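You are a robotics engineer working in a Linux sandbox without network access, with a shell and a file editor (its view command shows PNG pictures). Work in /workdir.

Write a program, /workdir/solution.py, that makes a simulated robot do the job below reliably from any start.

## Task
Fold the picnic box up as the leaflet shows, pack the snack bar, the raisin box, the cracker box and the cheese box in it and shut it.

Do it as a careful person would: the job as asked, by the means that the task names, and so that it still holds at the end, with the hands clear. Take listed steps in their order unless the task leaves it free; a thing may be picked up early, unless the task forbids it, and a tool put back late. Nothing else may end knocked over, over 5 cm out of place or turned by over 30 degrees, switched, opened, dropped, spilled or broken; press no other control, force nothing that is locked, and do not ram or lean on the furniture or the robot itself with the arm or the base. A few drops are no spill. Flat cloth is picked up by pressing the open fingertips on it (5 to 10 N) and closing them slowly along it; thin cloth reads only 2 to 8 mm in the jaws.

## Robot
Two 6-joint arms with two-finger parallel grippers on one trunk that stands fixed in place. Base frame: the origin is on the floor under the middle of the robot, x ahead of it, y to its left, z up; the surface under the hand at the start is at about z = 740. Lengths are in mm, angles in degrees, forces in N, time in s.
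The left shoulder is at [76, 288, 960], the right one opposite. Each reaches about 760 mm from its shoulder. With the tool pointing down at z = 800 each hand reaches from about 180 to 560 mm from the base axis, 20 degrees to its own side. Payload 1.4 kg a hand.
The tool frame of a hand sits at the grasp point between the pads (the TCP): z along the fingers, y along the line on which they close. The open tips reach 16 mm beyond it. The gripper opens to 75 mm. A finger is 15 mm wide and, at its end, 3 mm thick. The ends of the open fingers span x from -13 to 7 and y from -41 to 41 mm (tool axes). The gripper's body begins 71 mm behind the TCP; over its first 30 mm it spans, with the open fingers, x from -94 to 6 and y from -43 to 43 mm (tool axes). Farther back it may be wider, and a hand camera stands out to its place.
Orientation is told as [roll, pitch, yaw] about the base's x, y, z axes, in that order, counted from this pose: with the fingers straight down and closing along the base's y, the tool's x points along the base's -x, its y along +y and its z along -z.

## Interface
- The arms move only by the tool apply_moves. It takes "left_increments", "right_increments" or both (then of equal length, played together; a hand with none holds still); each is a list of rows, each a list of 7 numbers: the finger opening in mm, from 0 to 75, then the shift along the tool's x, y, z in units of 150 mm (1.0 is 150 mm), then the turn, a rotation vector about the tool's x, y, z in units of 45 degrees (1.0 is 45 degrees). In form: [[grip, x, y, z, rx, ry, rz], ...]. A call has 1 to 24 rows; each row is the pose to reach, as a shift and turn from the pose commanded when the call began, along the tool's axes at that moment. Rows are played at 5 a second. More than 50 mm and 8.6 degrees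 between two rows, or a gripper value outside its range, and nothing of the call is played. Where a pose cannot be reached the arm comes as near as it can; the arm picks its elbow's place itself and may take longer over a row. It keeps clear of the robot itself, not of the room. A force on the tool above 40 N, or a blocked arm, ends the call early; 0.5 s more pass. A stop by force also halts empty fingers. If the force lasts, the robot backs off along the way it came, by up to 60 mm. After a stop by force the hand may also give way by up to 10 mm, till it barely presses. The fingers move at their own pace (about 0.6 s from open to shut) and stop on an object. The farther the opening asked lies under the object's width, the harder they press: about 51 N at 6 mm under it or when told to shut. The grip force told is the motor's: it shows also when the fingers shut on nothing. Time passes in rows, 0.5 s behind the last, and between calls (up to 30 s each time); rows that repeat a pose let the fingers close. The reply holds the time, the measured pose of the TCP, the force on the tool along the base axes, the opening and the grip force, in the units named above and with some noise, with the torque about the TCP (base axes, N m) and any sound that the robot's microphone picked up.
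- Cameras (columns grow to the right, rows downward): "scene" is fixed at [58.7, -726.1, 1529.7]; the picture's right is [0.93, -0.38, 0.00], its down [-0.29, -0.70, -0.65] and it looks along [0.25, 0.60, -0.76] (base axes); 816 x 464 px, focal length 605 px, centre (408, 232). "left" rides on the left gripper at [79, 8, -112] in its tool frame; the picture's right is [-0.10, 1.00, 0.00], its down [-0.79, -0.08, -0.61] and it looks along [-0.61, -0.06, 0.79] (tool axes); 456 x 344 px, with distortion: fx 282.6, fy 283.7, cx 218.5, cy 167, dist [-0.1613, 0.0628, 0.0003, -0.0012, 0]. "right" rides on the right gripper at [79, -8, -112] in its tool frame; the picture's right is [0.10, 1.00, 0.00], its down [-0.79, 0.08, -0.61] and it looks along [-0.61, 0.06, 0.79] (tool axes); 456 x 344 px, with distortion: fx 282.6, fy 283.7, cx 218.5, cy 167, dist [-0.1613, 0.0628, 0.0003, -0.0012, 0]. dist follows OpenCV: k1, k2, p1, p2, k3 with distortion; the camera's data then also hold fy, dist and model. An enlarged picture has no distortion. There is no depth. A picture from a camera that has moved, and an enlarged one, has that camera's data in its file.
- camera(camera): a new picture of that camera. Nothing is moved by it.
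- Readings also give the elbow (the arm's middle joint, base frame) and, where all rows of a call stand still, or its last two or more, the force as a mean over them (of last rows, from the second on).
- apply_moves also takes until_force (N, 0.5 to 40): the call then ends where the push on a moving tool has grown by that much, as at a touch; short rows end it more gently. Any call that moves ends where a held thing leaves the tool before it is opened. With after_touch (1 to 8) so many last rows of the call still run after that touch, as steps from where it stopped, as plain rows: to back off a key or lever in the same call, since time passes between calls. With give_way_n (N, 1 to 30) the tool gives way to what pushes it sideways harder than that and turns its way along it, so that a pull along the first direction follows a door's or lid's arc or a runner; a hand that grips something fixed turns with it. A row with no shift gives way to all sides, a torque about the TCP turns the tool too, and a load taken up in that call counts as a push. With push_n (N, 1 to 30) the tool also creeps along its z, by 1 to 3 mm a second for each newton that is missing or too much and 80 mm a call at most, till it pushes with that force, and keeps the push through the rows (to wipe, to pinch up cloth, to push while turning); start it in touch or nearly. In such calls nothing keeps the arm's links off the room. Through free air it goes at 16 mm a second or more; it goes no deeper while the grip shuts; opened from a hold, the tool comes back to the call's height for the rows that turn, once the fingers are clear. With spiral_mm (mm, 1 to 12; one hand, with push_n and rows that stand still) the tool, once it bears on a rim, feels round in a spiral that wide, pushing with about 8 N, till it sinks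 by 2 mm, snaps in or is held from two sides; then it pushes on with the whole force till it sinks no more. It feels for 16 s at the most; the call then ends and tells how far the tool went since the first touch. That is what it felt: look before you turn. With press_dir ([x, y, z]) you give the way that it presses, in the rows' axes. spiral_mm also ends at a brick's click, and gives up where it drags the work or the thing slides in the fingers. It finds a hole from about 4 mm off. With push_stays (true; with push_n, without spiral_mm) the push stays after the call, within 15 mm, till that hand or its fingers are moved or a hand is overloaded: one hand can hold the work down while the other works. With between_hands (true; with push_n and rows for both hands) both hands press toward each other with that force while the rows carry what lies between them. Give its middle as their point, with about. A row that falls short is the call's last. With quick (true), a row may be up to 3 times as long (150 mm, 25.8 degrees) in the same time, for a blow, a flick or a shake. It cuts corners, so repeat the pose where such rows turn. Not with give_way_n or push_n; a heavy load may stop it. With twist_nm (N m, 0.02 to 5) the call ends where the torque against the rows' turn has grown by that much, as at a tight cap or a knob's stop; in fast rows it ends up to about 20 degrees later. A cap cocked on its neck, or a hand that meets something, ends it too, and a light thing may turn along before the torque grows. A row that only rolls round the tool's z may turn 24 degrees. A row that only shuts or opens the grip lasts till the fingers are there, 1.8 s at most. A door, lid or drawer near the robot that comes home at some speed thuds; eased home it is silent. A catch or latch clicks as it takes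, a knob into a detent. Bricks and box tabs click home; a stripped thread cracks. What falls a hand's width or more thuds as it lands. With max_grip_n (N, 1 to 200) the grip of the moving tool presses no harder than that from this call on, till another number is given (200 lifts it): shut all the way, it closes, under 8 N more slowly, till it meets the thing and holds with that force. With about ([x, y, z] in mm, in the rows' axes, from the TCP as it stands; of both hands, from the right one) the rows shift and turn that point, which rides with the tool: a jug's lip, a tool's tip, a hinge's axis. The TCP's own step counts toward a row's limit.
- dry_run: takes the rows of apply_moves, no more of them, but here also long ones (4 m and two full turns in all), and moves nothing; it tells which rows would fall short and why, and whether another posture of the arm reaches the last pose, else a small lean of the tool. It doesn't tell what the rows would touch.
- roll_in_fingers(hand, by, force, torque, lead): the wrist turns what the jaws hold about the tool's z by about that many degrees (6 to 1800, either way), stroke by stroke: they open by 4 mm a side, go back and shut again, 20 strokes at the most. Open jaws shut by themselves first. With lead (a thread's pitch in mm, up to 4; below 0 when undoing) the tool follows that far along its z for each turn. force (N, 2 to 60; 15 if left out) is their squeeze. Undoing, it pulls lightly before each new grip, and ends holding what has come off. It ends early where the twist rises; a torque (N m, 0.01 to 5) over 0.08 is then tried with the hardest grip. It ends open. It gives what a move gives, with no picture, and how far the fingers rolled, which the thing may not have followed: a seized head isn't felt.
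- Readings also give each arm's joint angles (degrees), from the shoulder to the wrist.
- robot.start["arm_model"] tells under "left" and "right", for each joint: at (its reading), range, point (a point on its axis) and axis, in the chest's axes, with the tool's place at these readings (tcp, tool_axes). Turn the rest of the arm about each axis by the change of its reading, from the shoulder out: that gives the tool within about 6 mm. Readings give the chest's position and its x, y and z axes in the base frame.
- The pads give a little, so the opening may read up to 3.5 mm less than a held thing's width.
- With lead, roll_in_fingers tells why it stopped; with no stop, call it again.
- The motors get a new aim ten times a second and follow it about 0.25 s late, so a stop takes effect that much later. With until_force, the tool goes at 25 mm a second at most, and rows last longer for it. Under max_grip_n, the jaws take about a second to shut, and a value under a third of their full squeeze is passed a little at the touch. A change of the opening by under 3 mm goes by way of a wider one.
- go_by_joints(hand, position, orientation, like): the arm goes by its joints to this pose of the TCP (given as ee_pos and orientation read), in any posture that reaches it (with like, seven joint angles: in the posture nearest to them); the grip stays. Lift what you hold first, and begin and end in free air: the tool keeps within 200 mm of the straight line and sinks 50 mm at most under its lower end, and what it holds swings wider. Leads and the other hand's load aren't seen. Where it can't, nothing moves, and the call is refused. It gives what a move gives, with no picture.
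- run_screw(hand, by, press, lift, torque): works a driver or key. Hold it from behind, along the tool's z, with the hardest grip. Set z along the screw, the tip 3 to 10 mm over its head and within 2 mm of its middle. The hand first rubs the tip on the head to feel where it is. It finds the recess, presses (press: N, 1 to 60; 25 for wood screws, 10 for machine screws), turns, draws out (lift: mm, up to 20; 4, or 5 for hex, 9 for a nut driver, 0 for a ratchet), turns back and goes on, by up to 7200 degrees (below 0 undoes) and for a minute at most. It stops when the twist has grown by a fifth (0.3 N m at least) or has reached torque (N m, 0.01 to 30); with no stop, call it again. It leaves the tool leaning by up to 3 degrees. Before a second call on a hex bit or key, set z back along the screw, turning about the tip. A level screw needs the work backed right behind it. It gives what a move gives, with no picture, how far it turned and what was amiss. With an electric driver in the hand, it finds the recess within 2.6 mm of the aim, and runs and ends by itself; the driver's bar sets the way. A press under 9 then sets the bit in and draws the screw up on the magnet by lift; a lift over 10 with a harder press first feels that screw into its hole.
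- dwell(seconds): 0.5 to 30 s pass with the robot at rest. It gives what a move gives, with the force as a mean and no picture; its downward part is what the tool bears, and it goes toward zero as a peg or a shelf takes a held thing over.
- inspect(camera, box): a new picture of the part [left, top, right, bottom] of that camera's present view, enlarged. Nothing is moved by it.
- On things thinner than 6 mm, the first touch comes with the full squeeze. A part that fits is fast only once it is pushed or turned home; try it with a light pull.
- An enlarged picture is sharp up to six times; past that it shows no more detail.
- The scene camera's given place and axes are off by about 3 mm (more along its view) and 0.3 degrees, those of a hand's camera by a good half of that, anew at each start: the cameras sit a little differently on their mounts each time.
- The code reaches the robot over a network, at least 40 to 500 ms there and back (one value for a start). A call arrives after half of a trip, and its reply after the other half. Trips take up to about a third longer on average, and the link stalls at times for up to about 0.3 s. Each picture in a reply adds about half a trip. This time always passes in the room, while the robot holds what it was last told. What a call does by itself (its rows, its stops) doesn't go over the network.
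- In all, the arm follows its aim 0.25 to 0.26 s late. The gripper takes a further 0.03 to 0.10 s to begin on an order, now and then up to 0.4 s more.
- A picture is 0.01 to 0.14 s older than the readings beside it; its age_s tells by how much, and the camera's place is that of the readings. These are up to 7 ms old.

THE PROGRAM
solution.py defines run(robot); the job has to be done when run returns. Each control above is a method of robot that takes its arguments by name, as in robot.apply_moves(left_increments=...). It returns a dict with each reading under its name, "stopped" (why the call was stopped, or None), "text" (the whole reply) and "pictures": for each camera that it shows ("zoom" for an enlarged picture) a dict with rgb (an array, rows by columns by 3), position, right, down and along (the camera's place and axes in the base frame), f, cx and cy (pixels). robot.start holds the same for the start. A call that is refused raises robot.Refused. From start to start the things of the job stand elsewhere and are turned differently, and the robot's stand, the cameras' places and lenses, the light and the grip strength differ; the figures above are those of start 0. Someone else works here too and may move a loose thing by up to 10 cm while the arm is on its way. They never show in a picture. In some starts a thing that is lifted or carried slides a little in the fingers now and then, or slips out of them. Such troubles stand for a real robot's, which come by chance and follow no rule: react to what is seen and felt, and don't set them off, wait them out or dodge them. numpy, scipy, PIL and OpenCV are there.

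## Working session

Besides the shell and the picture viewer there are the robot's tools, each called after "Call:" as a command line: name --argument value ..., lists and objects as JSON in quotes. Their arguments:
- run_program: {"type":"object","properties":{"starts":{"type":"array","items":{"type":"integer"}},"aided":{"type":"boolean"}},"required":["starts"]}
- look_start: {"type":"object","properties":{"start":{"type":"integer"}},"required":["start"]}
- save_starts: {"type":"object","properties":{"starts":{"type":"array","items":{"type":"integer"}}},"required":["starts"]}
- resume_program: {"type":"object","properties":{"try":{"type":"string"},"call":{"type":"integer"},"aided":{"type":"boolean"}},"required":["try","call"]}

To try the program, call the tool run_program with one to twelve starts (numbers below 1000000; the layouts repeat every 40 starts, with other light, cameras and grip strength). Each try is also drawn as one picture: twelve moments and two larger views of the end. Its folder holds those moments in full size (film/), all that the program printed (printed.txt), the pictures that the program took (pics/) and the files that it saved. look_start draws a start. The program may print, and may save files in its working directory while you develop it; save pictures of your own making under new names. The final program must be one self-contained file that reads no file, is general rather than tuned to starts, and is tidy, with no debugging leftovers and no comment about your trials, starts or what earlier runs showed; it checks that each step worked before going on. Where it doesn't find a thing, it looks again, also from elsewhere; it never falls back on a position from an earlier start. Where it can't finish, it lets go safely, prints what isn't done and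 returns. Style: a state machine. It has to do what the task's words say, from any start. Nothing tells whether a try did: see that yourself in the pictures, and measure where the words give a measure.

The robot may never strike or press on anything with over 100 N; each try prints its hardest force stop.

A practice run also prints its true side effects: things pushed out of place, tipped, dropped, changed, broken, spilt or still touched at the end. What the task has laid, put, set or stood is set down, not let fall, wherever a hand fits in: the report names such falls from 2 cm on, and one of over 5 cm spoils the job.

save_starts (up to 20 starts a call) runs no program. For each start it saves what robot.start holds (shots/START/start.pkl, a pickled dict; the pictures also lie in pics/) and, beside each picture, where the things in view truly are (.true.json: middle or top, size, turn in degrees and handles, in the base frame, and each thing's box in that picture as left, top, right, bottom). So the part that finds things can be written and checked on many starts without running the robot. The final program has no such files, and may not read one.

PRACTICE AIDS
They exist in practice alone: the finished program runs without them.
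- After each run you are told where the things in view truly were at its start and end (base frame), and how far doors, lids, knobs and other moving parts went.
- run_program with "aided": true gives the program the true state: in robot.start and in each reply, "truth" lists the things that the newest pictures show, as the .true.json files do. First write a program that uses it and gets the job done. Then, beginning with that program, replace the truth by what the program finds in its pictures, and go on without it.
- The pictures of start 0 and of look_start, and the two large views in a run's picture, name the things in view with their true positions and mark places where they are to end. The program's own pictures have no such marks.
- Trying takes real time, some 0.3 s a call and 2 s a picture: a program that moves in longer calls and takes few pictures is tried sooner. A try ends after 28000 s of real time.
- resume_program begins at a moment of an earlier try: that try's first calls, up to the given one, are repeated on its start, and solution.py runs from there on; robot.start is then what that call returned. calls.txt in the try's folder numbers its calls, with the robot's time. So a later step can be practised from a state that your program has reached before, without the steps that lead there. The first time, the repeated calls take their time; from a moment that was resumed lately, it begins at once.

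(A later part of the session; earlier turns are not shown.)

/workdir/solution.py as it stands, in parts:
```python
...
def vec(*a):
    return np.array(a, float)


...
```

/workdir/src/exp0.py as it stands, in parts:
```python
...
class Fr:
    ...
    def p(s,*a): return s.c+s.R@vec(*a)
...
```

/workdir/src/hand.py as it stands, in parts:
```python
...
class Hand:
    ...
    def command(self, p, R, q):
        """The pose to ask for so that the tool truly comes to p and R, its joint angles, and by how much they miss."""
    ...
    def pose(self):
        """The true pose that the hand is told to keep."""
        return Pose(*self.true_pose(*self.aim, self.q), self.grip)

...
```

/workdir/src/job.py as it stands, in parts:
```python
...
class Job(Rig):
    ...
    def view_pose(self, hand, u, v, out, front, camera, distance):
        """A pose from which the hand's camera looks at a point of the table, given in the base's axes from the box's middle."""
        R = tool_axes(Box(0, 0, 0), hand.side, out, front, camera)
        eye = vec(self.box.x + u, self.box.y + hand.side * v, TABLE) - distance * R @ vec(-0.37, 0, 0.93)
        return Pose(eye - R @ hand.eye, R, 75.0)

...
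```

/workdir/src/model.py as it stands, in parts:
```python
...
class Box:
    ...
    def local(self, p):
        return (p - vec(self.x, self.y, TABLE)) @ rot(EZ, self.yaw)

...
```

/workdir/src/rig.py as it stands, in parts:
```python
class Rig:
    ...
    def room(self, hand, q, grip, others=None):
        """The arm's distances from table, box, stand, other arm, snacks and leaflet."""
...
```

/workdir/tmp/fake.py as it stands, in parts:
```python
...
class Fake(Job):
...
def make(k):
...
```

```bash
cd /workdir && cat src/rig.py src/job.py src/dev.py mk.py tmp/fake.py
```

```text
class Rig:
    """Moves the two hands and takes pictures, in true poses, and knows what is in the way."""

    MARGINS = vec(18, 14, 45, 60, 14, 25)

    def __init__(self, robot):
        self.robot, self.reading = robot, robot.start
        self.hands = [Hand(robot.start, name) for name in HANDS]
        self.scene_error = np.zeros(6)
        self.box, self.snacks, self.leaflet = None, {}, None

    def other(self, hand):
        return self.hands[hand is self.hands[0]]

    def play(self, rows, **options):
        """Play rows of (joint angles, opening) for each hand; False if the robot stopped on the way."""
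        count = max(len(r) for r in rows.values())
        rows = {hand: r + r[-1:] * (count - len(r)) for hand, r in rows.items()}
        size = int(np.ceil(count / np.ceil(count / 24)))
        for first in range(0, count, size):
            call = {}
            for hand, r in rows.items():
                p0, R0 = hand.aim
                call[hand.name + "_increments"] = []
                for hand.q, hand.grip in r[first:first + size]:
                    hand.aim = p, R = hand.arm.chain(hand.q)[:2]
                    row = np.r_[np.clip(hand.grip, 0, 75), (p - p0) @ R0 / 150, np.degrees(logm(R0.T @ R)) / 45]
                    call[hand.name + "_increments"].append(row.tolist())
            self.reading = self.robot.apply_moves(**call, **options)
            if self.reading["stopped"] or any("out of reach" in key for key in self.reading):
                for hand in rows:
                    self.take_reading(hand)
                return False
        return True

    def take_reading(self, hand):
        hand.q = hand.arm.solve(*read_pose(self.reading, hand.name), hand.q)[0]
        hand.aim = hand.arm.chain(hand.q)[:2]

    def joint_rows(self, hand, stops, step=44, turn=8.2):
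        """Rows that lead by straight lines of the joints through these (joint angles, opening)."""
        rows = []
        for (q0, g0), (q1, g1) in zip(stops, stops[1:]):
            poses = [hand.arm.chain(q0 + (q1 - q0) * k)[:2] for k in np.linspace(0, 1, 5)]
            need = max(max(np.linalg.norm(b[0] - a[0]) / step, np.degrees(np.linalg.norm(logm(a[1].T @ b[1]))) / turn)
                       for a, b in zip(poses, poses[1:]))
            n = max(1, int(np.ceil(4 * need)))
            rows += [(q0 + (q1 - q0) * k / n, g0 + (g1 - g0) * k / n) for k in range(1, n + 1)]
        return rows

    def move(self, paths, step=20.0, turn=6.0, **options):
        """Lead each hand by straight lines through its poses, all in step."""
        stops = {hand: [(hand.q, hand.grip)] for hand in paths}
        legs = [list(zip([hand.pose()] + path, path)) for hand, path in paths.items()]
        for pairs in zip(*legs):
            need = max(max(np.linalg.norm(b.p - a.p) / step, np.degrees(np.linalg.norm(logm(a.R.T @ b.R))) / turn) for a, b in pairs)
            n = max(1, int(np.ceil(need - 0.01)))
            for hand, (a, b) in zip(paths, pairs):
                for k in np.arange(1, n + 1) / n:
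                    q = hand.command(a.p + (b.p - a.p) * k, a.R @ expm(logm(a.R.T @ b.R) * k), stops[hand][-1][0])[2]
                    stops[hand].append((q, a.grip + (b.grip - a.grip) * k))
        return self.play({hand: self.joint_rows(hand, s) for hand, s in stops.items()}, **options)

    def lag(self, hand):
        """How far the hand is from where it is told to be."""
        return read_pose(self.reading, hand.name)[0] - hand.aim[0]

    def true_up(self, hand):
        """In free air: make up for what the hand has fallen short of its command."""
        if np.linalg.norm(self.lag(hand)) > 3.5:
            goal = hand.q, hand.grip
            self.take_reading(hand)
            self.play({hand: self.joint_rows(hand, [(hand.q, hand.grip), goal])})

    def set_grip(self, hand, grip, **options):
        return self.play({hand: [(hand.q, grip)] * 2}, **options)

    def wait(self, seconds):
        self.reading = self.robot.dwell(seconds=seconds)

    def room(self, hand, q, grip, others=None):
        """The arm's distances from table, box, stand, other arm, snacks and leaflet."""
        balls = hand.balls(q, grip)
        out = np.full(6, 500.0)
        out[0] = (balls[:, 2] - balls[:, 3]).min() - TABLE
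        out[2] = stand_gap(balls[4:])
        out[3] = gap(balls, self.other(hand).balls() if others is None else others)
        if self.box is not None:
            out[1] = card_gaps(balls[6:], self.box).min()
        if self.snacks:
            out[4] = gap(balls, np.vstack([snack.balls() for snack in self.snacks.values()]))
        if self.leaflet is not None:
            out[5] = gap(balls, self.leaflet)
        return out

    def reach(self, hand, pose, miss=1.5):
        """Joint angles for a pose, or None if the arm can't take it."""
        q, off = hand.command(pose.p, pose.R, hand.arm.q0)[2:]
        return q if off <= miss else None

    def plan(self, hand, pose):
        """Rows that take the hand through free air to a pose, or None."""
        here, start = hand.pose(), (hand.q, hand.grip)
        goal = (hand.command(pose.p, pose.R, hand.arm.q0)[2], pose.grip)
        others = self.other(hand).balls()
        least = np.minimum(self.MARGINS, np.minimum(self.room(hand, *start, others), self.room(hand, *goal, others)) - 2)

        def aside(a, shift):
            return hand.command(a.p + shift, a.R, hand.arm.q0)[2], a.grip

        def free(a, b):
            n = int(np.abs(b[0] - a[0]).max() / 2.5) + 2
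            shares = sorted(np.arange(1, n + 1) / n, key=lambda k: abs(k - 0.5))
            return all((self.room(hand, a[0] + (b[0] - a[0]) * k, a[1] + (b[1] - a[1]) * k, others) >= least).all() for k in shares)

        shifts = [vec(x, hand.side * y, z) for x, y, z in ((0, 0, 45), (0, 45, 45), (0, 0, 100), (-50, 60, 80), (0, 130, 90), (-60, 0, 170), (0, 200, 160))]
        leave = [start] + [s for s in (aside(here, d) for d in shifts + [-70 * here.R[:, 2]]) if free(start, s)]
        enter = [goal] + [s for s in (aside(pose, d) for d in shifts + [-70 * pose.R[:, 2]]) if free(s, goal)]
        home = (hand.command(*self.rest_pose(hand)[:2], hand.arm.q0)[2], pose.grip)
        ways = [[start, a] + via + [b, goal] for a in leave for b in enter for via in ([], [home])]
        for way in sorted(ways, key=lambda w: sum(np.abs(b[0] - a[0]).max() for a, b in zip(w, w[1:]))):
            if all(free(a, b) for a, b in zip(way[1:-2], way[2:-1])):
                return self.joint_rows(hand, way[:1] + [b for a, b in zip(way, way[1:]) if b is not a])
        return None

    def rest_pose(self, hand, grip=None):
        return Pose(vec(310, hand.side * 460, 900), axes(-EZ, vec(-1, hand.side * 0.3, 0)), hand.grip if grip is None else grip)

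    def travel(self, goals, **options):
        """Take hands through free air to their poses: together if they keep clear of each other, else in turn."""
        plans = {hand: self.plan(hand, pose) for hand, pose in goals.items()}
        if len(plans) == 2:
            (a, rows_a), (b, rows_b) = plans.items()
            if not (rows_a and rows_b) or any(
                    gap(a.balls(*rows_a[min(i, len(rows_a) - 1)]), b.balls(*rows_b[min(i, len(rows_b) - 1)])) < self.MARGINS[3]
                    for i in range(max(len(rows_a), len(rows_b)))):
                for hand in sorted(goals, key=lambda h: -gap(h.balls(self.reach(h, goals[h], 50)), self.other(h).balls())):
                    self.travel({hand: goals[hand]}, **options)
                return
        if not all(plans.values()):
            raise Trouble("no free way for the %s hand" % next(iter(plans)).name)
        if not self.play(plans, **options):
            raise Trouble("a hand was stopped on its way")

    def look(self, hand, true=True):
        """A picture of a hand's camera, or of the scene camera for None."""
        name = hand.name if hand else "scene"
        picture = self.robot.camera(camera=name)["pictures"][name]
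        if hand is None:
            view = View(picture)
            if true:
                view.R, view.p = view.R @ expm(np.radians(self.scene_error[3:])).T, view.p + self.scene_error[:3]
            return view
        hand.cast = hand.cast or colour_cast(picture["rgb"])
        view = View(picture, hand.cast)
        if true:
            view.R, view.p = hand.camera(hand.reading_of(view))
        return view


def tool_axes(box, side, out, front=0.0, camera=180.0):
    """Tool axes for a hand whose wrist leans outward and toward the box's front by these angles.

    The camera lies toward the front at 180 degrees and outward at 90."""
    up = box.way(-np.tan(np.radians(front)), side * np.tan(np.radians(out)), 1)
    return axes(-up, box.way(np.cos(np.radians(camera)), side * np.sin(np.radians(camera)), 0))


def tip_at(point, R, grip=0.0, finger=None):
    """The pose that puts the fingers' end at a point; with a direction for finger, the end of the finger on that side."""
    across = 0.0 if finger is None else np.sign(R[:, 1] @ finger) * grip / 2
    return Pose(point - R @ vec(-1.5, across, 16), R, grip)


def shifted(pose, shift):
    return pose._replace(p=pose.p + shift)


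def blend(x, table):
    """The row of a table for this value of its first column."""
    table = np.array(table, float)
    return [np.interp(x, table[:, 0], column) for column in table.T[1:]]


def cos(deg):
    return np.cos(np.radians(deg))


def sin(deg):
    return np.sin(np.radians(deg))


class Job(Rig):
    """The state machine: each state is a method that returns the name of the next."""

    WORK_X = 400.0

    def __init__(self, robot):
        super().__init__(robot)
        self.worker = self.hands[0]

    def note(self, *words):
        pass

    # ---- seeing

    def measure(self, views, *folds, reach=12.0):
        """Bring the box's pose and these folds up to date from pictures."""
        box = self.box.copy()
        for name in folds:
            tries = []
            for angle in self.box.folds.get(name, 0.0) + np.arange(-80, 41, 5.0):
                box.folds[name] = angle
                tries.append((sum(agreement(v, box) for v in views) - 2 * abs(angle - self.box.folds.get(name, 0.0)), angle))
            box.folds[name] = max(t for t in tries if t[1] > -6)[1]
        box, doubt, count = fit_box(views, box, folds, reach)
        self.note("measure", count, {k: round(v, 1) for k, v in doubt.items()}, views=views, box=box)
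        self.box = box

    def view_pose(self, hand, u, v, out, front, camera, distance):
        """A pose from which the hand's camera looks at a point of the table, given in the base's axes from the box's middle."""
        R = tool_axes(Box(0, 0, 0), hand.side, out, front, camera)
        eye = vec(self.box.x + u, self.box.y + hand.side * v, TABLE) - distance * R @ vec(-0.37, 0, 0.93)
        return Pose(eye - R @ hand.eye, R, 75.0)

    def survey(self):
        """Find the blank."""
        self.travel({hand: self.rest_pose(hand, 75.0) for hand in self.hands})
        scene = self.look(None)
        self.box = fit_box([scene], search_box([scene], Box(360, 0, 0), 200, 42)[0])[0]
        return "calibrate"

    def calibrate(self):
        """Look at the blank from several postures and learn the errors of both arms from it."""
        scene = self.look(None, False)
        sightings = [(None, None, scene, *place_camera(scene, self.box, vec(15, 15, 15, 2, 2, 2)))]
        for view in ((0, 90, 12, 0, 90, 330), (-60, 130, 20, 25, 110, 250), (10, 160, 5, 0, 140, 290),
                     (110, 130, 20, 0, 180, 260), (70, 110, 45, 0, 180, 270), (150, 120, 15, 30, 170, 280)):
            goals = {}
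            for hand in self.hands:
                for away in (0, 40, 80, 120):
                    pose = self.view_pose(hand, view[0] + away, *view[1:])
                    q = self.reach(hand, pose, 8)
                    if q is not None and (self.room(hand, q, 75)[[0, 2, 5]] > (75, 50, 30)).all():
                        goals[hand] = pose
                        break
            self.travel(goals)
            self.wait(0.5)
            for hand in goals:
                seen = self.look(hand, False)
                found = place_camera(seen, self.box, vec(15, 15, 15, 5, 5, 5))
                if found:
                    sightings.append((hand, hand.reading_of(seen), seen, *found))
        self.box, self.scene_error, worst = calibrate(sightings, self.hands, self.box)
        self.note("calibrated", len(sightings), worst)
        self.worker = self.hands[int(self.box.y < 0)]
        return "raise_back"

    # ---- holding

    def hold_pose(self, hand, place, z):
        u, v, grip, out = {"floor front": (-10, 60, 60, 20), "floor back": (24, 60, 40, 20), "side": (-10, 200, 75, 20)}[place]
        return tip_at(self.box.at(u, hand.side * v, BOARD + z), tool_axes(self.box, hand.side, out, 0, 90), grip)

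    def hold(self, hand, place, beside=None):
        """Press the box to the table with both fingertips, while the other hand goes to a pose beside it."""
        self.travel({hand: self.hold_pose(hand, place, 14), **({self.other(hand): beside} if beside else {})})
        self.true_up(hand)
        self.move({hand: [self.hold_pose(hand, place, -6)]}, 4)

    def let_go(self, hand):
        self.move({hand: [shifted(hand.pose(), 24 * EZ)]}, 8)

    # ---- folding

    def pry_pose(self, hand, u, hinge, radius, angle, z=0.0):
        point = self.box.at(u, hand.side * (hinge + radius * cos(angle)), z + radius * sin(angle))
        return tip_at(point, tool_axes(self.box, hand.side, 10), 40.0, self.box.way(0, hand.side, 0))

    def pry(self, hand, u, hinge, length, top=45):
        """Lift the edge of a flat flap by the friction of one finger pad, far enough for it to stay off the table."""
        def at(radius, angle, z=0.0):
            return self.pry_pose(hand, u, hinge, length + radius, angle, z)

        self.move({hand: [at(7, 0, 6)]}, 10)
        self.true_up(hand)
        self.move({hand: [at(7, 0, -2.5), at(7, 0, -2.5)]}, 3)
        self.note("pry down")
        self.move({hand: [at(-9, 0, -1.5)]}, 3)
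        self.note("pry in")
        self.move({hand: [at(-9 + a / 15, a) for a in range(3, 22, 3)]}, 4)
        self.note("pry 21")
        self.move({hand: [at(-9 + a / 15, a) for a in range(24, top + 1, 3)]}, 4)
        self.wait(1.5)
        self.note("pry top")
        self.move({hand: [at(16, top), at(25, 25)]}, 8)

    def wall_pose(self, hand, end, angle, v=92.0, radius=48.0):
        """The shut fingers behind the back wall (end 1) or the front wall (end -1), with that wall at this angle."""
        lean = (52, 0, 180) if end > 0 else blend(angle, ((10, 52, 0, 180), (50, 45, 30, 155), (90, 15, 28, 100), (140, 10, 5, 90)))
        point = self.box.at(end * (66.5 + radius * cos(angle) + 7 * sin(angle)), hand.side * v, 1.5 + radius * sin(angle) - 7 * cos(angle))
        return tip_at(point, tool_axes(self.box, hand.side, *lean))

    def raise_wall(self, end, top):
        hand, name = self.worker, "back" if end > 0 else "front"
        ear = "%s %s ear" % (hand.name, name)
        self.hold(self.other(hand), "floor front" if end > 0 else "floor back", self.pry_pose(hand, end * 92, 105, 75, 0, 30))
        self.measure([self.look(hand)])
        for _ in range(4):
            self.pry(hand, end * 92, 105, 62.2)
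            self.box.folds[ear] = 20.0
            self.measure([self.look(hand)], ear)
            if self.box.folds[ear] > 9:
                break
        else:
            raise Trouble("the %s does not come off the table" % ear)
        R = tool_axes(self.box, hand.side, 52)

        def under(v, z):
            return tip_at(self.box.at(end * 100, hand.side * v, z), R)

        self.move({hand: [under(190, 30), under(180, 5)]}, 12, 8)
        self.true_up(hand)
        self.move({hand: [under(155, 4), under(135, 9), under(113, 5)]}, 6)
        self.note("under")
        self.move({hand: [under(111, 20), self.wall_pose(hand, end, 32, 100)]}, 6)
        self.note("lifted")
        self.move({hand: [self.wall_pose(hand, end, a) for a in np.linspace(42, top, 8)]}, 8)
        self.wait(6 if top > 130 else 2)
        self.note("raised")
        self.box.folds[name] = 0.58 * top
        self.move({hand: [self.wall_pose(hand, end, a) for a in np.linspace(top - 10, 0.58 * top - 18, 5)]}, 12, 8)
        self.move({hand: [self.wall_pose(hand, end, 0.58 * top - 18, 200)]}, 25)
        self.measure([self.look(hand)], name, ear)
        self.let_go(self.other(hand))

    def raise_back(self):
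        self.raise_wall(1, 100)
        return "raise_front"

    def raise_front(self):
        self.raise_wall(-1, 146)
        return "done"


# ---------------- development harness
import pickle, base64, zlib, time
TN = {'front wall': 'front', 'back wall': 'back', 'lid': 'lid', 'tuck flap': 'tuck', 'lid flap': 'tuck'}
for s_ in HANDS:
    TN.update({s_ + ' outer wall': s_ + ' outer', s_ + ' wall top': s_ + ' top', s_ + ' inner wall': s_ + ' inner', s_ + ' front ear': s_ + ' front ear', s_ + ' back ear': s_ + ' back ear', s_ + ' lid wing': s_ + ' wing'})
def short(n): return ''.join(w[0] for w in n.split()).upper() if ' ' in n else n[:2]
class Counted:
    def __init__(s, robot, n): s.robot, s.n, s.start, s.Refused, s.log, s.truth = robot, n, robot.start, robot.Refused, [], robot.start.get('truth', [])
    def __getattr__(s, name):
        def call(**kw):
            r = getattr(s.robot, name)(**kw); s.n += 1; s.truth = r.get('truth', s.truth)
            s.log.append((s.n, name, {k: v for k, v in r.items() if k not in ('pictures', 'arm_model')}))
            odd = [str(v)[:90] for k, v in r.items() if v and (k == 'stopped' or 'out of reach' in k or 'sound' in k or 'heard' in k)]
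            if odd: print('   !', s.n, *odd)
            return r
        return call
def overlay(v, B, k=1):
    im = cv2.resize(v.rgb[:, :, ::-1], None, fx=k, fy=k, interpolation=cv2.INTER_CUBIC).copy(); Rs, ts = B.frames()
    for i, n in enumerate(NAMES):
        o = PANELS[n][3]; P = np.vstack([np.linspace(a, b, 8) for a, b in zip(o, np.roll(o, -1, 0))]); px, ok = v.project(np.c_[P, np.full(len(P), 1.5)] @ Rs[i].T + ts[i])
        q = np.round(((px + .5) * k - .5) * 16).astype(np.int32)
        for j in range(len(q) - 1):
            if ok[j] and ok[j + 1]: cv2.line(im, tuple(map(int, q[j])), tuple(map(int, q[j + 1])), (0, 0, 255), 1, cv2.LINE_AA, 4)
    return im
class Dev(Job):
    def note(self, *words, views=(), box=None, shot=None):
        R = self.robot; T = {t['name']: t for t in R.truth}; out = [R.n, *[round(float(w), 1) if isinstance(w, (float, np.floating)) else w for w in words]]
        if box is not None:
            out = out[:3] + ['est', round(box.x, 1), round(box.y, 1), round(box.yaw, 1), {short(k): round(float(a)) for k, a in box.folds.items() if k in words[2]}, 'sd', [float(x) for x in words[2].values()]]
            for i, v in enumerate(views): cv2.imwrite('z%03d%s.png' % (R.n, 'abcd'[i]), overlay(v, box))
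            pickle.dump(([(v.rgb, v.R, v.p, v.f, v.centre, v.dist) for v in views], vars(self.box), vars(box), R.truth), open('m%03d.pkl' % R.n, 'wb'))
        elif self.box is not None:
            h = self.worker; p, Rm = h.true_pose(*read_pose(self.reading, h.name), h.q)
            out += ['tip', self.box.local(p + Rm @ vec(-1.5, 0, 16)).round().astype(int).tolist(), 'F', [int(x) for x in self.reading[h.name + '_wrist_force']], 'H', int(self.reading[self.other(h).name + '_wrist_force'][2])]
        if 'picnic box' in T:
            b = T['picnic box']; out += ['|', int(b['centre'][0]), int(b['centre'][1]), int(b['yaw'] + 90), *(['tilt', b['tilt']] if b['tilt'] else [])]
            out += [' '.join('%s%d' % (short(TN.get(n[11:], n)), round(t['now'])) for n, t in T.items() if 'now' in t and abs(t['now']) > 1.9)]
        print(*out)
    def zoom(self, w=110, at=(0, 0, 40)):
        px = View(self.scene_picture).project(self.box.at(*at)[None])[0][0]
        r = self.robot.inspect(camera='scene', box=[int(max(0, px[0] - w)), int(max(0, px[1] - w * .57)), int(min(816, px[0] + w)), int(min(464, px[1] + w * .57))])
        cv2.imwrite('z%03ds.png' % self.robot.n, r['pictures']['zoom']['rgb'][:, :, ::-1])
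def pack(o):
    if isinstance(o, dict): return {k: pack(v) for k, v in o.items()}
    if isinstance(o, list): return [pack(v) for v in o]
    if type(o).__name__ in ('Hand', 'Arm', 'Box', 'Snack'): return ('OBJ', type(o).__name__, pack(vars(o)))
    return o
def unpack(o):
    if isinstance(o, dict): return {k: unpack(v) for k, v in o.items()}
    if isinstance(o, list): return [unpack(v) for v in o]
    if isinstance(o, tuple) and len(o) == 3 and isinstance(o[0], str) and o[0] == 'OBJ':
        x = object.__new__(globals()[o[1]]); vars(x).update(unpack(o[2])); return x
    return o
def run(robot):
    if SNAP:
        n, state, d = pickle.loads(zlib.decompress(base64.b64decode(SNAP))); job = object.__new__(Dev); vars(job).update(unpack(d))
        job.robot = Counted(robot, n); job.worker = job.hands[job.worker]; state = FIRST or state
    else:
        job = Dev(Counted(robot, 0)); state = 'survey'; job.scene_picture = dict(robot.start['pictures']['scene'], rgb=np.zeros((464, 816, 3), np.uint8))
    try:
        while True:
            d = {k: v for k, v in vars(job).items() if k != 'robot'}; d['worker'] = job.hands.index(job.worker); d['reading'] = {k: v for k, v in job.reading.items() if k not in ('pictures', 'truth', 'text')}
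            open('snap_%s_%d.txt' % (state, job.robot.n), 'w').write(base64.b64encode(zlib.compress(pickle.dumps((job.robot.n, state, pack(d))))).decode())
            print('==', state, job.robot.n, 't', job.reading.get('time_s'))
            if state in ('done', LAST): break
            state = getattr(job, state)()
    except Trouble as e:
        print('TROUBLE', e)
    finally:
        pickle.dump(job.robot.log, open('log.pkl', 'wb'))
"""mk.py [LAST] [snapfile [FIRST]]: build a development solution.py"""
import sys,os
a=sys.argv[1:]+['']*3
src=''.join(open(f'/workdir/src/{n}.py').read() for n in('base','model','geo','view','hand','snack','rig','job') if os.path.exists(f'/workdir/src/{n}.py'))
src+=f"\nLAST={a[0]!r}\nFIRST={a[2]!r}\nSNAP={open(a[1]).read() if a[1] else ''!r}\n"+open('/workdir/src/dev.py').read()
open('/workdir/solution.py','w').write(src)
"""kinematic dry run: fake.py starts [first_state]"""
import sys,os,pickle,json,time
exec(''.join(open(f'/workdir/src/{n}.py').read() for n in('base','model','geo','view','hand','snack','rig','job') if os.path.exists(f'/workdir/src/{n}.py')))
class FakeRobot:
    class Refused(Exception): pass
    def __init__(s,S): s.start=S; s.t=0; s.P={h:read_pose(S,h) for h in HANDS}; s.n=0; s.g={h:75. for h in HANDS}
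    def reading(s):
        r={'stopped':None}
        for h in HANDS: r.update({h+'_ee_pos':s.P[h][0],h+'_orientation':Rot.from_matrix(s.P[h][1]@DOWN).as_euler('xyz',degrees=True),h+'_wrist_force':[0,0,0],h+'_opening':s.g[h]})
        return r
    def apply_moves(s,**k):
        for h in HANDS:
            rows=k.get(h+'_increments')
            if rows:
                p0,R0=s.P[h];a=(p0,R0);n=len(rows);assert n<=24
                for r in rows:
                    b=(p0+R0@np.array(r[1:4])*150,R0@expm(np.radians(np.array(r[4:])*45)));assert np.linalg.norm(b[0]-a[0])<50 and np.degrees(np.linalg.norm(logm(a[1].T@b[1])))<8.6;a=b
                s.P[h]=a;s.g[h]=r[0]
        s.t+=n*.2+.8;s.n+=1;return s.reading()
    def dwell(s,seconds): s.t+=seconds+.3;return s.reading()
class Fake(Job):
    def look(s,h,true=True): s.pics+=1;return None
    def measure(s,*a,**k): pass
    def note(s,*a,**k): pass
    def play(s,rows,**o):
        n=max(len(r) for r in rows.values())
        for i in range(0,n,2):
            st={h:(rows[h][min(i,len(rows[h])-1)] if h in rows else (h.q,h.grip)) for h in s.hands}
            for h in rows:
                q,g=st[h];r=s.room(h,q,g,s.other(h).balls(*st[s.other(h)]));b=h.balls(q,g)
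                s.low=np.minimum(s.low,[r[2],r[3],(b[:33,2]-b[:33,3]).min()-740,r[5]]);s.lim=np.minimum(s.lim,np.minimum(q-h.arm.lo,h.arm.hi-q))
        return super().play(rows,**o)
def make(k):
    S=pickle.load(open(f'/workdir/shots/{k}/start.pkl','rb'));T={t['name']:t for t in json.load(open(f'/workdir/shots/{k}/pics/000_scene.true.json'))}
    J=Fake(FakeRobot(S));b=T['picnic box'];J.box=Box(b['centre'][0],b['centre'][1],b['yaw']+90);J.pics=0;J.T=T
    for h in J.hands:
        def wrap(h=h,f=h.command):
            def c(p,R,q):
                o=f(p,R,q)
                if q is not h.arm.q0: J.miss=max(J.miss,o[3])
                return o
            h.command=c
        wrap()
    J.worker=J.hands[int(J.box.y<0)];J.low=np.full(4,999.);J.lim=np.full(6,999.);J.miss=0
    return J
def go(J,state,last='done',show=True):
    while state not in(last,'done'):
        J.low=np.full(4,999.);J.lim=np.full(6,999.);J.miss=0;t=J.robot.t;c=time.time()
        try: nxt=getattr(J,state)()
        except Trouble as e: nxt='done';print('  TROUBLE',state,e)
        bad=J.low[0]<42 or J.low[1]<55 or J.low[2]<6 or J.low[3]<15 or J.miss>6
        if show or bad: print(f'  {state:14s} t{J.robot.t-t:4.0f} cpu{time.time()-c:3.0f} stand/arm/table/leaf',J.low.round().astype(int),'lim',J.lim.round().astype(int),'miss',round(J.miss,1),'BAD' if bad else '')
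        state=nxt
if __name__=='__main__':
    for k in eval(sys.argv[1]):
        J=make(k);print(k,round(J.box.x),round(J.box.y),round(J.box.yaw));go(J,sys.argv[2],sys.argv[3] if len(sys.argv)>3 else 'done',len(eval(sys.argv[1]))<4)
```

```bash
cd /workdir && python3 - <<'E'
s=open('tmp/fake.py').read()
s=s.replace("T={t['name']:t for t in json.load(open(f'/workdir/shots/{k}/pics/000_scene.true.json'))}","T=json.load(open(f'/workdir/shots/{k}/pics/000_scene.true.json'));T={t['name']:t for t in (T.get('things',T) if isinstance(T,dict) else T)}")
open('tmp/fake.py','w').write(s)
E
cat tmp/vis.py; python3 -c "
import json
T=json.load(open('shots/36/pics/000_scene.true.json'));print(json.dumps(T)[:3500])"; python3 tmp/fake.py "[36,18]" raise_back
```

```text
import sys,json,pickle,glob,time
exec(''.join(open(f'/workdir/src/{n}.py').read() for n in('base','geo','model','view')))
TN={'front wall':'front','back wall':'back','lid':'lid','tuck flap':'tuck'}
for s_ in HANDS:
    TN.update({s_+' outer wall':s_+' outer',s_+' wall top':s_+' top',s_+' inner wall':s_+' inner',s_+' front ear':s_+' front ear',s_+' back ear':s_+' back ear',s_+' lid wing':s_+' wing',s_+' wing':s_+' wing'})
def truebox(truth):
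    T={t['name']:t for t in truth}
    b=T['picnic box']; B=Box(b['centre'][0],b['centre'][1],b['yaw']+90)
    for n,t in T.items():
        if 'now' in t and n[11:] in TN: B.folds[TN[n[11:]]]=t['now']
    A=[vec(0,0,1.5)];P=[b['centre']]; Rs,ts=Box(0,0,0,B.folds).frames()
    for n,t in T.items():
        if 'now' in t and n[11:] in TN and ('outer' in n or 'top' in n or n[11:] in('front wall','back wall')):
            k=TN[n[11:]]; A.append(Rs[NAMES.index(k)]@PANELS[k][1]+ts[NAMES.index(k)]-vec(0,0,TABLE));P.append(t['pivot'])
    A=np.array(A)[:,:2];P=np.array(P)[:,:2]
    if len(A)>3:
        a=A-A.mean(0);p=P-P.mean(0);yaw=np.arctan2((a[:,0]*p[:,1]-a[:,1]*p[:,0]).sum(),(a*p).sum())
        if abs(np.degrees(yaw)-B.yaw)<1.5:
            B.yaw=np.degrees(yaw);B.x,B.y=P.mean(0)-rot(EZ,B.yaw)[:2,:2]@A.mean(0)
    return B
def shot(s):
    S=pickle.load(open(f'/workdir/shots/{s}/start.pkl','rb'));T=json.load(open(f'/workdir/shots/{s}/pics/000_scene.true.json'))
    return S,(T if isinstance(T,list) else T.get('things',T))
def pnp(v,B,spread=None):
    spread=np.array([20,20,20,5,5,5.]) if spread is None else spread
    x=np.zeros(6);fr=B.frames()
    cam=lambda x:(v.R@expm(np.radians(x[3:])).T,v.p+x[:3])
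    for reach in(30,20,12,6,3,2):
        E=find_edges(v,B,reach,*cam(x))
        if len(E[0])<20: return None
        x,sd=settle(lambda x:edge_errors(v,E,fr,*cam(x)),x,spread,3,max(1.5,reach/2))
    return x,sd,E,edge_errors(v,E,fr,*cam(x)),cam(x)
def draw(v,B,R=None,p=None,E=None,k=1):
    im=cv2.resize(v.rgb[:,:,::-1],None,fx=k,fy=k,interpolation=cv2.INTER_CUBIC).copy();Rs,ts=B.frames()
    for i,n in enumerate(NAMES):
        o=PANELS[n][3];P=np.vstack([np.linspace(a,b,8) for a,b in zip(o,np.roll(o,-1,0))]);px,ok=v.project(np.c_[P,np.full(len(P),3.)]@Rs[i].T+ts[i],R,p)
        q=np.round(((px+.5)*k-.5)*16).astype(np.int32)
        for j in range(len(q)-1):
            if ok[j] and ok[j+1]: cv2.line(im,tuple(map(int,q[j])),tuple(map(int,q[j+1])),(0,0,255),1,cv2.LINE_AA,4)
    if E is not None:
        for q in E[2]: cv2.circle(im,tuple(map(int,np.round((q+.5)*k-.5))),1,(0,255,0),-1)
    return im
{"time_s": 0.0, "things": [{"name": "picnic box", "centre": [418.0, 38.0, 741.0], "size": [216.0, 133.0, 3.0], "yaw": -93.0, "tilt": 0, "foot_top_z": [740.0, 743.0], "box": [341, 198, 407, 268]}, {"name": "snack bar", "centre": [623.0, 368.0, 750.0], "size": [125.0, 34.0, 21.0], "yaw": 67.0, "tilt": 0, "foot_top_z": [740.0, 761.0], "box": [423, 124, 444, 152]}, {"name": "picnic box inside", "top": [422.0, 38.0, 743.0], "size": [172.0, 106.0], "yaw": -93.0}, {"name": "raisin box", "centre": [390.0, 379.0, 768.0], "size": [42.0, 19.0, 56.0], "yaw": -180.0, "tilt": 0, "foot_top_z": [740.0, 796.0], "box": [337, 127, 354, 148]}, {"name": "cracker box", "centre": [508.0, -349.0, 768.0], "size": [52.0, 22.0, 56.0], "yaw": -51.0, "tilt": 0, "foot_top_z": [740.0, 796.0], "box": [431, 340, 459, 377]}, {"name": "cheese box", "centre": [389.0, -328.0, 765.0], "size": [46.0, 20.0, 50.0],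 "yaw": 152.0, "tilt": 0, "foot_top_z": [740.0, 790.0], "box": [366, 345, 392, 373]}, {"name": "picnic box left outer wall", "centre": [425.0, 178.0, 741.0], "moves": "turns", "axis": [1.0, -0.05, 0.0], "pivot": [424.0, 146.0, 741.0], "now": 0.0, "shut_open": [90.0, 0.0], "box": [340, 182, 397, 202]}, {"name": "picnic box left wall top", "centre": [427.0, 212.0, 741.0], "moves": "turns", "axis": [1.0, -0.05, 0.0], "pivot": [427.0, 209.0, 741.0], "now": 0.0, "shut_open": [90.0, 0.0], "box": [342, 180, 393, 185]}, {"name": "picnic box left front ear", "centre": [328.0, 177.0, 741.0], "handles": [[334.0, 202.0, 741.0]], "moves": "turns", "axis": [1.0, -0.05, 0.0], "pivot": [325.0, 148.0, 741.0], "now": -0.0, "shut_open": [90.0, 0.0], "box": [316, 187, 340, 205]}, {"name": "picnic box left inner wall", "centre": [429.0, 247.0, 741.0], "handles": [[430.0, 270.0, 741.0]], "moves": "turns", "axis": [1.0, -0.05, 0.0], "pivot": [427.0, 216.0, 741.0], "now": 0.0, "shut_open": [90.0, 0.0], "box": [342, 165, 393, 184]}, {"name": "picnic box left back ear", "centre": [522.0, 168.0, 741.0], "handles": [[519.0, 192.0, 741.0]], "moves": "turns", "axis": [1.0, -0.05, 0.0], "pivot": [522.0, 138.0, 741.0], "now": 0.0, "shut_open": [90.0, 0.0], "box": [396, 182, 422, 199]}, {"name": "picnic box front wall", "centre": [321.0, 43.0, 741.0], "moves": "turns", "axis": [0.05, 1.0, 0.0], "pivot": [352.0, 41.0, 741.0], "now": 0.0, "shut_open": [90.0, 0.0], "box": [315, 203, 345, 270]}, {"name": "picnic box right front ear", "centre": [315.0, -92.0, 741.0], "handles": [[318.0, -117.0, 741.0]], "moves": "turns", "axis": [-1.0, 0.05, 0.0], "pivot": [314.0, -62.0, 741.0], "now": -0.0, "shut_open": [90.0, 0.0], "box": [317, 267, 344, 291]}, {"name": "picnic box back wall", "centre": [516.0, 33.0, 741.0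], "moves": "turns", "axis": [-0.05, -1.0, 0.0], "pivot": [485.0, 34.0, 741.0], "now": -0.0, "shut_open": [90.0, 0.0], "box": [397, 197, 435, 263]}, {"name": "picnic box right outer wall", "centre": [411.0, -102.0, 741.0], "moves": "turns", "axis": [-1.0, 0.05, 0.0], "pivot": [413.0, -70.0, 741.0], "now": 0.0, "shut_open": [90.0, 0.0], "box": [344, 263, 410, 291]}, {"name": "picnic box right wall top", "centre": [409.0, -137.0, 741.0], "moves": "turns", "axis": [-1.0, 0.05, 0.0], "pivot": [410.0, -133.0, 741.0], "now": 0.0, "shut_open": [90.0, 0.0], "box": [347, 285, 408, 292]}]}
36 418 38 -3
  raise_back     t  37 cpu  1 stand/arm/table/leaf [154  97  28 500] lim [130  24   5   0  34  67] miss 4.7 
  raise_front    t  46 cpu  1 stand/arm/table/leaf [ 44  11  23 500] lim [133  30  13   1  34  53] miss 0.0 BAD
18 419 0 -8
  raise_back     t  37 cpu  1 stand/arm/table/leaf [149  97  29 500] lim [138  20   1   0  34  69] miss 20.4 BAD
  raise_front    t  46 cpu  1 stand/arm/table/leaf [ 64  11  24 500] lim [132  28   7   0  34  51] miss 0.0 BAD
```

View /workdir/start0/pics/000_scene.png

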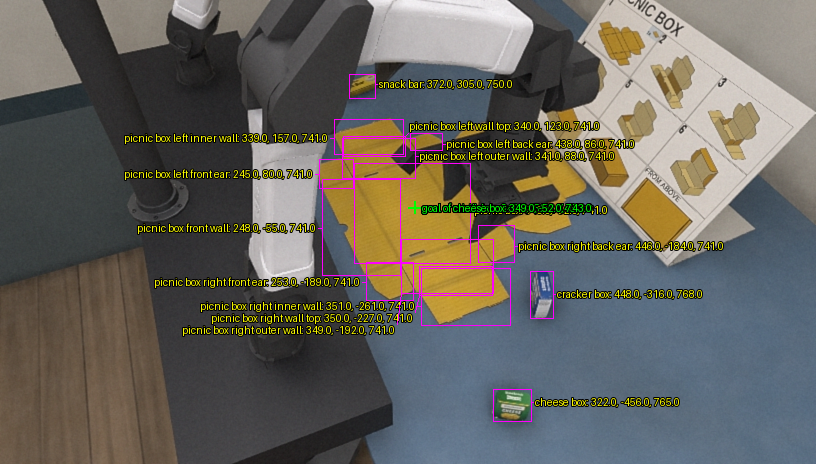

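```bash
cd /workdir && cat > tmp/f2.py <<'E'
import sys
exec(open('/workdir/tmp/fake.py').read().split("if __name__")[0])
J=make(int(sys.argv[1]))
def play(rows,**o):
    J.low=np.full(4,999.);J.lim=np.full(6,999.)
    r=Fake.play(J,rows,**o)
    import traceback
    st=[f.name+':'+str(f.lineno) for f in traceback.extract_stack()[:-1] if f.filename=='<string>'][-3:]
    h=list(rows)[0];p=h.pose()
    print([x.name[0] for x in rows],len(list(rows.values())[0]),J.box.local(p.p+p.R@vec(-1.5,0,16)).round(),J.low.round(),J.lim.round()[2:4],round(J.miss,1),st[-2:]);J.miss=0
    return r
J.play=play
s=sys.argv[2]
while s not in('done',sys.argv[3] if len(sys.argv)>3 else ''): print('==',s);s=getattr(J,s)()
E
python3 tmp/f2.py 36 raise_back
```

```text
== raise_back
['r', 'l'] 12 [-10. -60.  17.] [155. 140. 114. 500.] [44.  6.] 0 ['hold:803', 'travel:678']
['r'] 5 [-10. -60.  -3.] [199. 131.  71. 500.] [80. 57.] 0.0 ['hold:805', 'move:598']
['l'] 3 [ 92. 155.   9.] [209. 126.  90. 500.] [45. 23.] 0.0 ['pry:821', 'move:598']
['l'] 4 [ 92. 155.   1.] [207. 127.  82. 500.] [46. 26.] 0.0 ['pry:823', 'move:598']
['l'] 6 [ 92. 139.   2.] [205. 115.  82. 500.] [45. 26.] 0.0 ['pry:825', 'move:598']
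['l'] 8 [ 92. 136.  23.] [205. 110.  85. 500.] [44. 23.] 0.0 ['pry:827', 'move:598']
['l'] 8 [ 92. 125.  43.] [209. 102. 107. 500.] [41. 19.] 0.0 ['pry:829', 'move:598']
['l'] 7 [ 92. 164.  40.] [211. 106. 121. 500.] [40. 17.] 0.0 ['pry:832', 'move:598']
['l'] 9 [100. 180.   5.] [159. 151.  29. 500.] [10.  0.] 0.4 ['raise_wall:858', 'move:598']
['l'] 13 [100. 113.   5.] [166. 150.  28. 500.] [20.  8.] 0.0 ['raise_wall:860', 'move:598']
['l'] 6 [111. 100.  21.] [187. 137.  34. 500.] [36. 25.] 0.0 ['raise_wall:862', 'move:598']
['l'] 9 [65. 92. 50.] [187.  97.  49. 500.] [36. 25.] 0.0 ['raise_wall:864', 'move:598']
['l'] 5 [108.  92.  27.] [189. 100.  51. 500.] [37. 26.] 0.0 ['raise_wall:868', 'move:598']
['l'] 5 [112. 201.  25.] [154. 142.  50. 500.] [5. 0.] 4.7 ['raise_wall:869', 'move:598']
['r'] 3 [-10. -60.  21.] [199. 219.  79. 500.] [80. 56.] 0.0 ['let_go:808', 'move:598']
== raise_front
['r', 'l'] 1 [ 24. -60.  17.] [ 91. 119.  72. 500.] [13.  1.] 0 ['hold:803', 'travel:678']
['r'] 5 [ 24. -60.  -3.] [228. 118.  72. 500.] [79. 51.] 0.0 ['hold:805', 'move:598']
['l'] 3 [-92. 155.   9.] [ 86. 113.  86. 500.] [53. 56.] 0.0 ['pry:821', 'move:598']
['l'] 4 [-92. 155.   1.] [ 86. 113.  78. 500.] [53. 60.] 0.0 ['pry:823', 'move:598']
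['l'] 6 [-92. 139.   2.] [ 85. 100.  78. 500.] [53. 61.] 0.0 ['pry:825', 'move:598']
['l'] 8 [-92. 136.  23.] [ 85.  95.  81. 500.] [54. 57.] 0.0 ['pry:827', 'move:598']
['l'] 8 [-92. 125.  43.] [ 88.  86. 103. 500.] [55. 53.] 0.0 ['pry:829', 'move:598']
['l'] 7 [-92. 164.  40.] [ 94.  91. 118. 500.] [54. 49.] 0.0 ['pry:832', 'move:598']
['l'] 9 [-100.  180.    5.] [ 81. 140.  24. 500.] [53. 45.] 0.0 ['raise_wall:858', 'move:598']
['l'] 13 [-100.  113.    5.] [ 78. 147.  23. 500.] [51. 51.] 0.0 ['raise_wall:860', 'move:598']
['l'] 7 [-111.  100.   21.] [ 46. 133.  29. 500.] [31. 67.] 0.0 ['raise_wall:862', 'move:598']
['l'] 25 [-31.  92.  34.] [ 44.  11.  53. 500.] [21. 57.] 0.0 ['raise_wall:864', 'move:598']
['l'] 12 [-92.  92.  43.] [ 87.  18.  75. 500.] [23. 59.] 0.0 ['raise_wall:868', 'move:598']
['l'] 5 [-92. 200.  43.] [ 80. 114.  68. 500.] [19. 69.] 0.0 ['raise_wall:869', 'move:598']
['r'] 3 [ 24. -60.  21.] [230. 179.  80. 500.] [78. 50.] 0.0 ['let_go:808', 'move:598']
```

```bash
cd /workdir && sed -i 's/"floor back": (24, 60, 40, 20)/"floor back": (24, 70, 40, 32)/; s/(90, 15, 28, 100), (140, 10, 5, 90)/(90, 22, 28, 110), (140, 22, 5, 120)/' src/job.py && python3 tmp/fake.py "[36,18]" raise_back && python3 mk.py
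```

```text
36 418 38 -3
  raise_back     t  37 cpu  1 stand/arm/table/leaf [154  97  28 500] lim [130  24   5   0  34  67] miss 4.7 
  raise_front    t  44 cpu  1 stand/arm/table/leaf [ 44  64  23 500] lim [133  30  13   1  34  62] miss 0.0 
18 419 0 -8
  raise_back     t  37 cpu  1 stand/arm/table/leaf [149  97  29 500] lim [138  20   1   0  34  69] miss 20.4 BAD
  raise_front    t  44 cpu  1 stand/arm/table/leaf [ 63  64  24 500] lim [137  28   7   0  34  63] miss 0.0 
```

Call:
run_program --starts '[36]' --aided true

```text
start 36: the program crashed; ended at 8 s after 7 calls; force stops 0; side effects: none; picture: runs/023_start36/film.png
truly, at the start (base frame, mm): picnic box middle [418.0, 38.0, 741.0], turned -93.0 degrees; snack bar middle [623.0, 368.0, 750.0], turned 67.0 degrees; picnic box inside top [422.0, 38.0, 743.0], turned -93.0 degrees; raisin box middle [390.0, 379.0, 768.0], turned -180.0 degrees; cracker box middle [508.0, -349.0, 768.0], turned -51.0 degrees; cheese box middle [389.0, -328.0, 765.0], turned 152.0 degrees; picnic box left outer wall middle [425.0, 178.0, 741.0], turned to 0.0 degrees (shut 90.0, open 0.0); picnic box left wall top middle [427.0, 212.0, 741.0], turned to 0.0 degrees (shut 90.0, open 0.0); picnic box left front ear middle [328.0, 177.0, 741.0], turned to -0.0 degrees (shut 90.0, open 0.0); picnic box left inner wall middle [429.0, 247.0, 741.0], turned to 0.0 degrees (shut 90.0, open 0.0); picnic box left back ear middle [522.0, 168.0, 741.0], turned to 0.0 degrees (shut 90.0, open 0.0); picnic box front wall middle [321.0, 43.0, 741.0], turned to 0.0 degrees (shut 90.0, open 0.0); picnic box right front ear middle [315.0, -92.0, 741.0], turned to -0.0 degrees (shut 90.0, open 0.0); picnic box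 back wall middle [516.0, 33.0, 741.0], turned to -0.0 degrees (shut 90.0, open 0.0); picnic box right outer wall middle [411.0, -102.0, 741.0], turned to 0.0 degrees (shut 90.0, open 0.0); picnic box right wall top middle [409.0, -137.0, 741.0], turned to 0.0 degrees (shut 90.0, open 0.0)
truly, at the end (base frame, mm): picnic box middle [418.0, 38.0, 741.0], turned -93.0 degrees; snack bar middle [623.0, 368.0, 750.0], turned 67.0 degrees; picnic box inside top [422.0, 38.0, 743.0], turned -93.0 degrees; raisin box middle [390.0, 379.0, 768.0], turned -180.0 degrees; cracker box middle [508.0, -349.0, 768.0], turned -51.0 degrees; cheese box middle [389.0, -328.0, 765.0], turned 152.0 degrees; picnic box right wall top middle [409.0, -137.0, 741.0], turned to 0.0 degrees (shut 90.0, open 0.0); picnic box right inner wall middle [408.0, -171.0, 741.0], turned to 0.0 degrees (shut 90.0, open 0.0); picnic box left wall top middle [427.0, 212.0, 741.0], turned to 0.0 degrees (shut 90.0, open 0.0); picnic box left outer wall middle [425.0, 178.0, 741.0], turned to 0.0 degrees (shut 90.0, open 0.0); picnic box right outer wall middle [411.0, -102.0, 741.0], turned to 0.0 degrees (shut 90.0, open 0.0); picnic box left inner wall middle [429.0, 247.0, 741.0], turned to 0.0 degrees (shut 90.0, open 0.0); picnic box left front ear middle [328.0, 177.0, 741.0], turned to -0.0 degrees (shut 90.0, open 0.0); picnic box right front ear middle [315.0, -92.0, 741.0], turned to -0.0 degrees (shut 90.0, open 0.0); picnic box right back ear middle [508.0, -102.0, 741.0], turned to 0.0 degrees (shut 90.0, open 0.0); picnic box left back ear middle [522.0, 168.0, 741.0], turned to 0.0 degrees (shut 90.0, open 0.0)
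truly, parts that move: picnic box left outer wall turns from 90 (shut) to 0 (open) degrees: 0 at the start, 0 to 0 on the way, 0 at the end; picnic box left wall top turns from 90 (shut) to 0 (open) degrees: 0 at the start, 0 to 0 on the way, 0 at the end; picnic box left front ear turns from 90 (shut) to 0 (open) degrees: -0 at the start, -0 to -0 on the way, -0 at the end; picnic box left inner wall turns from 90 (shut) to 0 (open) degrees: 0 at the start, 0 to 0 on the way, 0 at the end; picnic box left back ear turns from 90 (shut) to 0 (open) degrees: 0 at the start, 0 to 0 on the way, 0 at the end; picnic box front wall turns from 90 (shut) to 0 (open) degrees: 0 at the start, 0 to 0 on the way, 0 at the end; picnic box right front ear turns from 90 (shut) to 0 (open) degrees: -0 at the start, -0 to -0 on the way, -0 at the end; picnic box back wall turns from 90 (shut) to 0 (open) degrees: -0 at the start, -0 to -0 on the way, -0 at the end
== survey 0 t 0.0
== calibrate 2 t 2.9
Traceback (most recent call last):
  File "solution.py", line 951, in run
    state = getattr(job, state)()
  File "solution.py", line 783, in calibrate
    self.travel(goals)
    ~~~~~~~~~~~^^^^^^^
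  File "solution.py", line 678, in travel
    if not self.play(plans, **options):
           ~~~~~~~~~^^^^^^^^^^^^^^^^^^
  File "solution.py", line 553, in play
    count = max(len(r) for r in rows.values())
ValueError: max() iterable argument is empty
```

```bash
cd /workdir && cat tmp/t7.py; cat > tmp/f3.py <<'E'
exec(open('/workdir/tmp/fake.py').read().split("if __name__")[0])
for k in (36,0,5,13):
  J=make(k);print(k,J.box.x,J.box.y,J.box.yaw)
  for view in ((0, 90, 12, 0, 90, 330), (-60, 130, 20, 25, 110, 250), (10, 160, 5, 0, 140, 290),
                     (110, 130, 20, 0, 180, 260), (70, 110, 45, 0, 180, 270), (150, 120, 15, 30, 170, 280)):
    o=[]
    for hand in J.hands:
        for away in (0,80):
            pose=J.view_pose(hand,view[0]+away,*view[1:]);q,m=hand.command(pose.p,pose.R,hand.arm.q0)[2:]
            o.append((round(m),J.room(hand,q,75)[[0,2]].round().astype(int).tolist()))
    print(view,o)
E
python3 tmp/f3.py
```

```text
exec(open('/workdir/tmp/vis.py').read()+open('/workdir/src/hand.py').read())
for s in (0,36,5,13):
    S,out=pickle.load(open(f'/workdir/runs/021_start{s}/cal.pkl','rb'));B=truebox(S['truth']);H=[Hand(S,h) for h in HANDS]
    t0=time.time();vs=[View(S['pictures']['scene'])]
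    b,sc=search_box(vs,Box(360,0,0),170,42);t1=time.time();b2,d,n=fit_box(vs,b);print(s,'search',np.round([b.x-B.x,b.y-B.y,b.yaw-B.yaw],1),sc,round(t1-t0,1),'fit',np.round([b2.x-B.x,b2.y-B.y,b2.yaw-B.yaw],1),n,round(time.time()-t1,2))
    SG=[];t0=time.time()
    for h,r,cmd in out[:-1]:
        hand=H[HANDS.index(h)];v=View(r['pictures'][h],hand.cast);o=place_camera(v,b2,vec(15,15,15,5,5,5))
        if o: SG.append((hand,hand.reading_of(v),v,*o))
    o=place_camera(vs[0],b2,vec(15,15,15,2,2,2));use=[g for h in H for g in [g for g in SG if g[0] is h][::3][:6]]+[(None,None,vs[0],*o)];t1=time.time()
    b3,scene,worst=calibrate(use,H,b2);print('  seen',len(SG),'of 40',round(t1-t0,1),'cal',round(time.time()-t1,1),'worst',worst.round(1),np.round([b3.x-B.x,b3.y-B.y,b3.yaw-B.yaw],1),H[0].errors.round(1))
    E=[]
    for hand,reading,v,_,_ in SG:
        v.R,v.p=hand.camera(reading);b4,d,n=fit_box([v],b3);E.append((b4.x-b3.x,b4.y-b3.y,b4.yaw-b3.yaw))
    print('  box scatter',np.sqrt(np.mean(np.square(E),0)).round(2),np.abs(E).max(0).round(1))
36 418.0 38.0 -3.0
(0, 90, 12, 0, 90, 330) [(0, [168, 226]), (0, [168, 263]), (0, [168, 225]), (0, [169, 248])]
(-60, 130, 20, 25, 110, 250) [(0, [73, 73]), (0, [73, 153]), (0, [73, 72]), (0, [74, 153])]
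(10, 160, 5, 0, 140, 290) [(0, [140, 220]), (0, [141, 250]), (0, [140, 220]), (0, [141, 233])]
(110, 130, 20, 0, 180, 260) [(0, [99, 230]), (34, [92, 183]), (0, [100, 220]), (38, [92, 201])]
(70, 110, 45, 0, 180, 270) [(0, [66, 224]), (3, [68, 181]), (0, [67, 224]), (0, [68, 190])]
(150, 120, 15, 30, 170, 280) [(0, [99, 190]), (0, [101, 265]), (0, [100, 189]), (0, [101, 255])]
0 345.0 -52.0 2.0
(0, 90, 12, 0, 90, 330) [(0, [168, 154]), (0, [168, 231]), (0, [167, 155]), (0, [168, 232])]
(-60, 130, 20, 25, 110, 250) [(0, [73, 3]), (0, [73, 79]), (0, [74, 5]), (0, [73, 80])]
(10, 160, 5, 0, 140, 290) [(0, [139, 154]), (0, [140, 225]), (0, [139, 155]), (0, [140, 226])]
(110, 130, 20, 0, 180, 260) [(0, [99, 213]), (0, [99, 208]), (0, [98, 213]), (0, [99, 224])]
(70, 110, 45, 0, 180, 270) [(0, [65, 154]), (0, [67, 231]), (0, [65, 153]), (0, [67, 230])]
(150, 120, 15, 30, 170, 280) [(0, [98, 119]), (0, [100, 197]), (0, [98, 119]), (0, [99, 197])]
5 338.0 -83.0 27.0
(0, 90, 12, 0, 90, 330) [(0, [167, 148]), (0, [168, 222]), (0, [167, 149]), (0, [168, 226])]
(-60, 130, 20, 25, 110, 250) [(0, [72, 0]), (0, [72, 72]), (0, [74, 2]), (0, [73, 74])]
(10, 160, 5, 0, 140, 290) [(0, [139, 147]), (0, [139, 219]), (0, [139, 149]), (0, [140, 221])]
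(110, 130, 20, 0, 180, 260) [(0, [98, 206]), (0, [99, 207]), (0, [98, 207]), (0, [99, 229])]
(70, 110, 45, 0, 180, 270) [(0, [65, 147]), (0, [67, 224]), (0, [65, 146]), (0, [66, 223])]
(150, 120, 15, 30, 170, 280) [(0, [98, 112]), (0, [99, 189]), (0, [98, 113]), (0, [99, 191])]
13 344.0 -124.0 4.0
(0, 90, 12, 0, 90, 330) [(0, [168, 153]), (0, [169, 217]), (0, [167, 155]), (0, [168, 232])]
(-60, 130, 20, 25, 110, 250) [(0, [73, 2]), (0, [73, 77]), (0, [74, 5]), (0, [73, 80])]
(10, 160, 5, 0, 140, 290) [(0, [139, 153]), (0, [140, 224]), (0, [139, 154]), (0, [140, 225])]
(110, 130, 20, 0, 180, 260) [(0, [99, 212]), (5, [99, 174]), (0, [98, 212]), (0, [99, 220])]
(70, 110, 45, 0, 180, 270) [(0, [67, 153]), (0, [68, 230]), (0, [65, 151]), (0, [66, 214])]
(150, 120, 15, 30, 170, 280) [(0, [99, 118]), (0, [100, 195]), (0, [98, 118]), (0, [99, 196])]
```

```bash
cd /workdir && sed -i 's/(-60, 130, 20, 25, 110, 250)/(-60, 130, 20, 25, 110, 275)/; s/(70, 110, 45, 0, 180, 270)/(70, 110, 42, 0, 180, 295)/' src/job.py && python3 tmp/f3.py | sed -n '3p;6p' && python3 mk.py
```

```text
(-60, 130, 20, 25, 110, 250) [(0, [73, 73]), (0, [73, 153]), (0, [73, 72]), (0, [74, 153])]
(70, 110, 45, 0, 180, 270) [(0, [66, 224]), (3, [68, 181]), (0, [67, 224]), (0, [68, 190])]
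```

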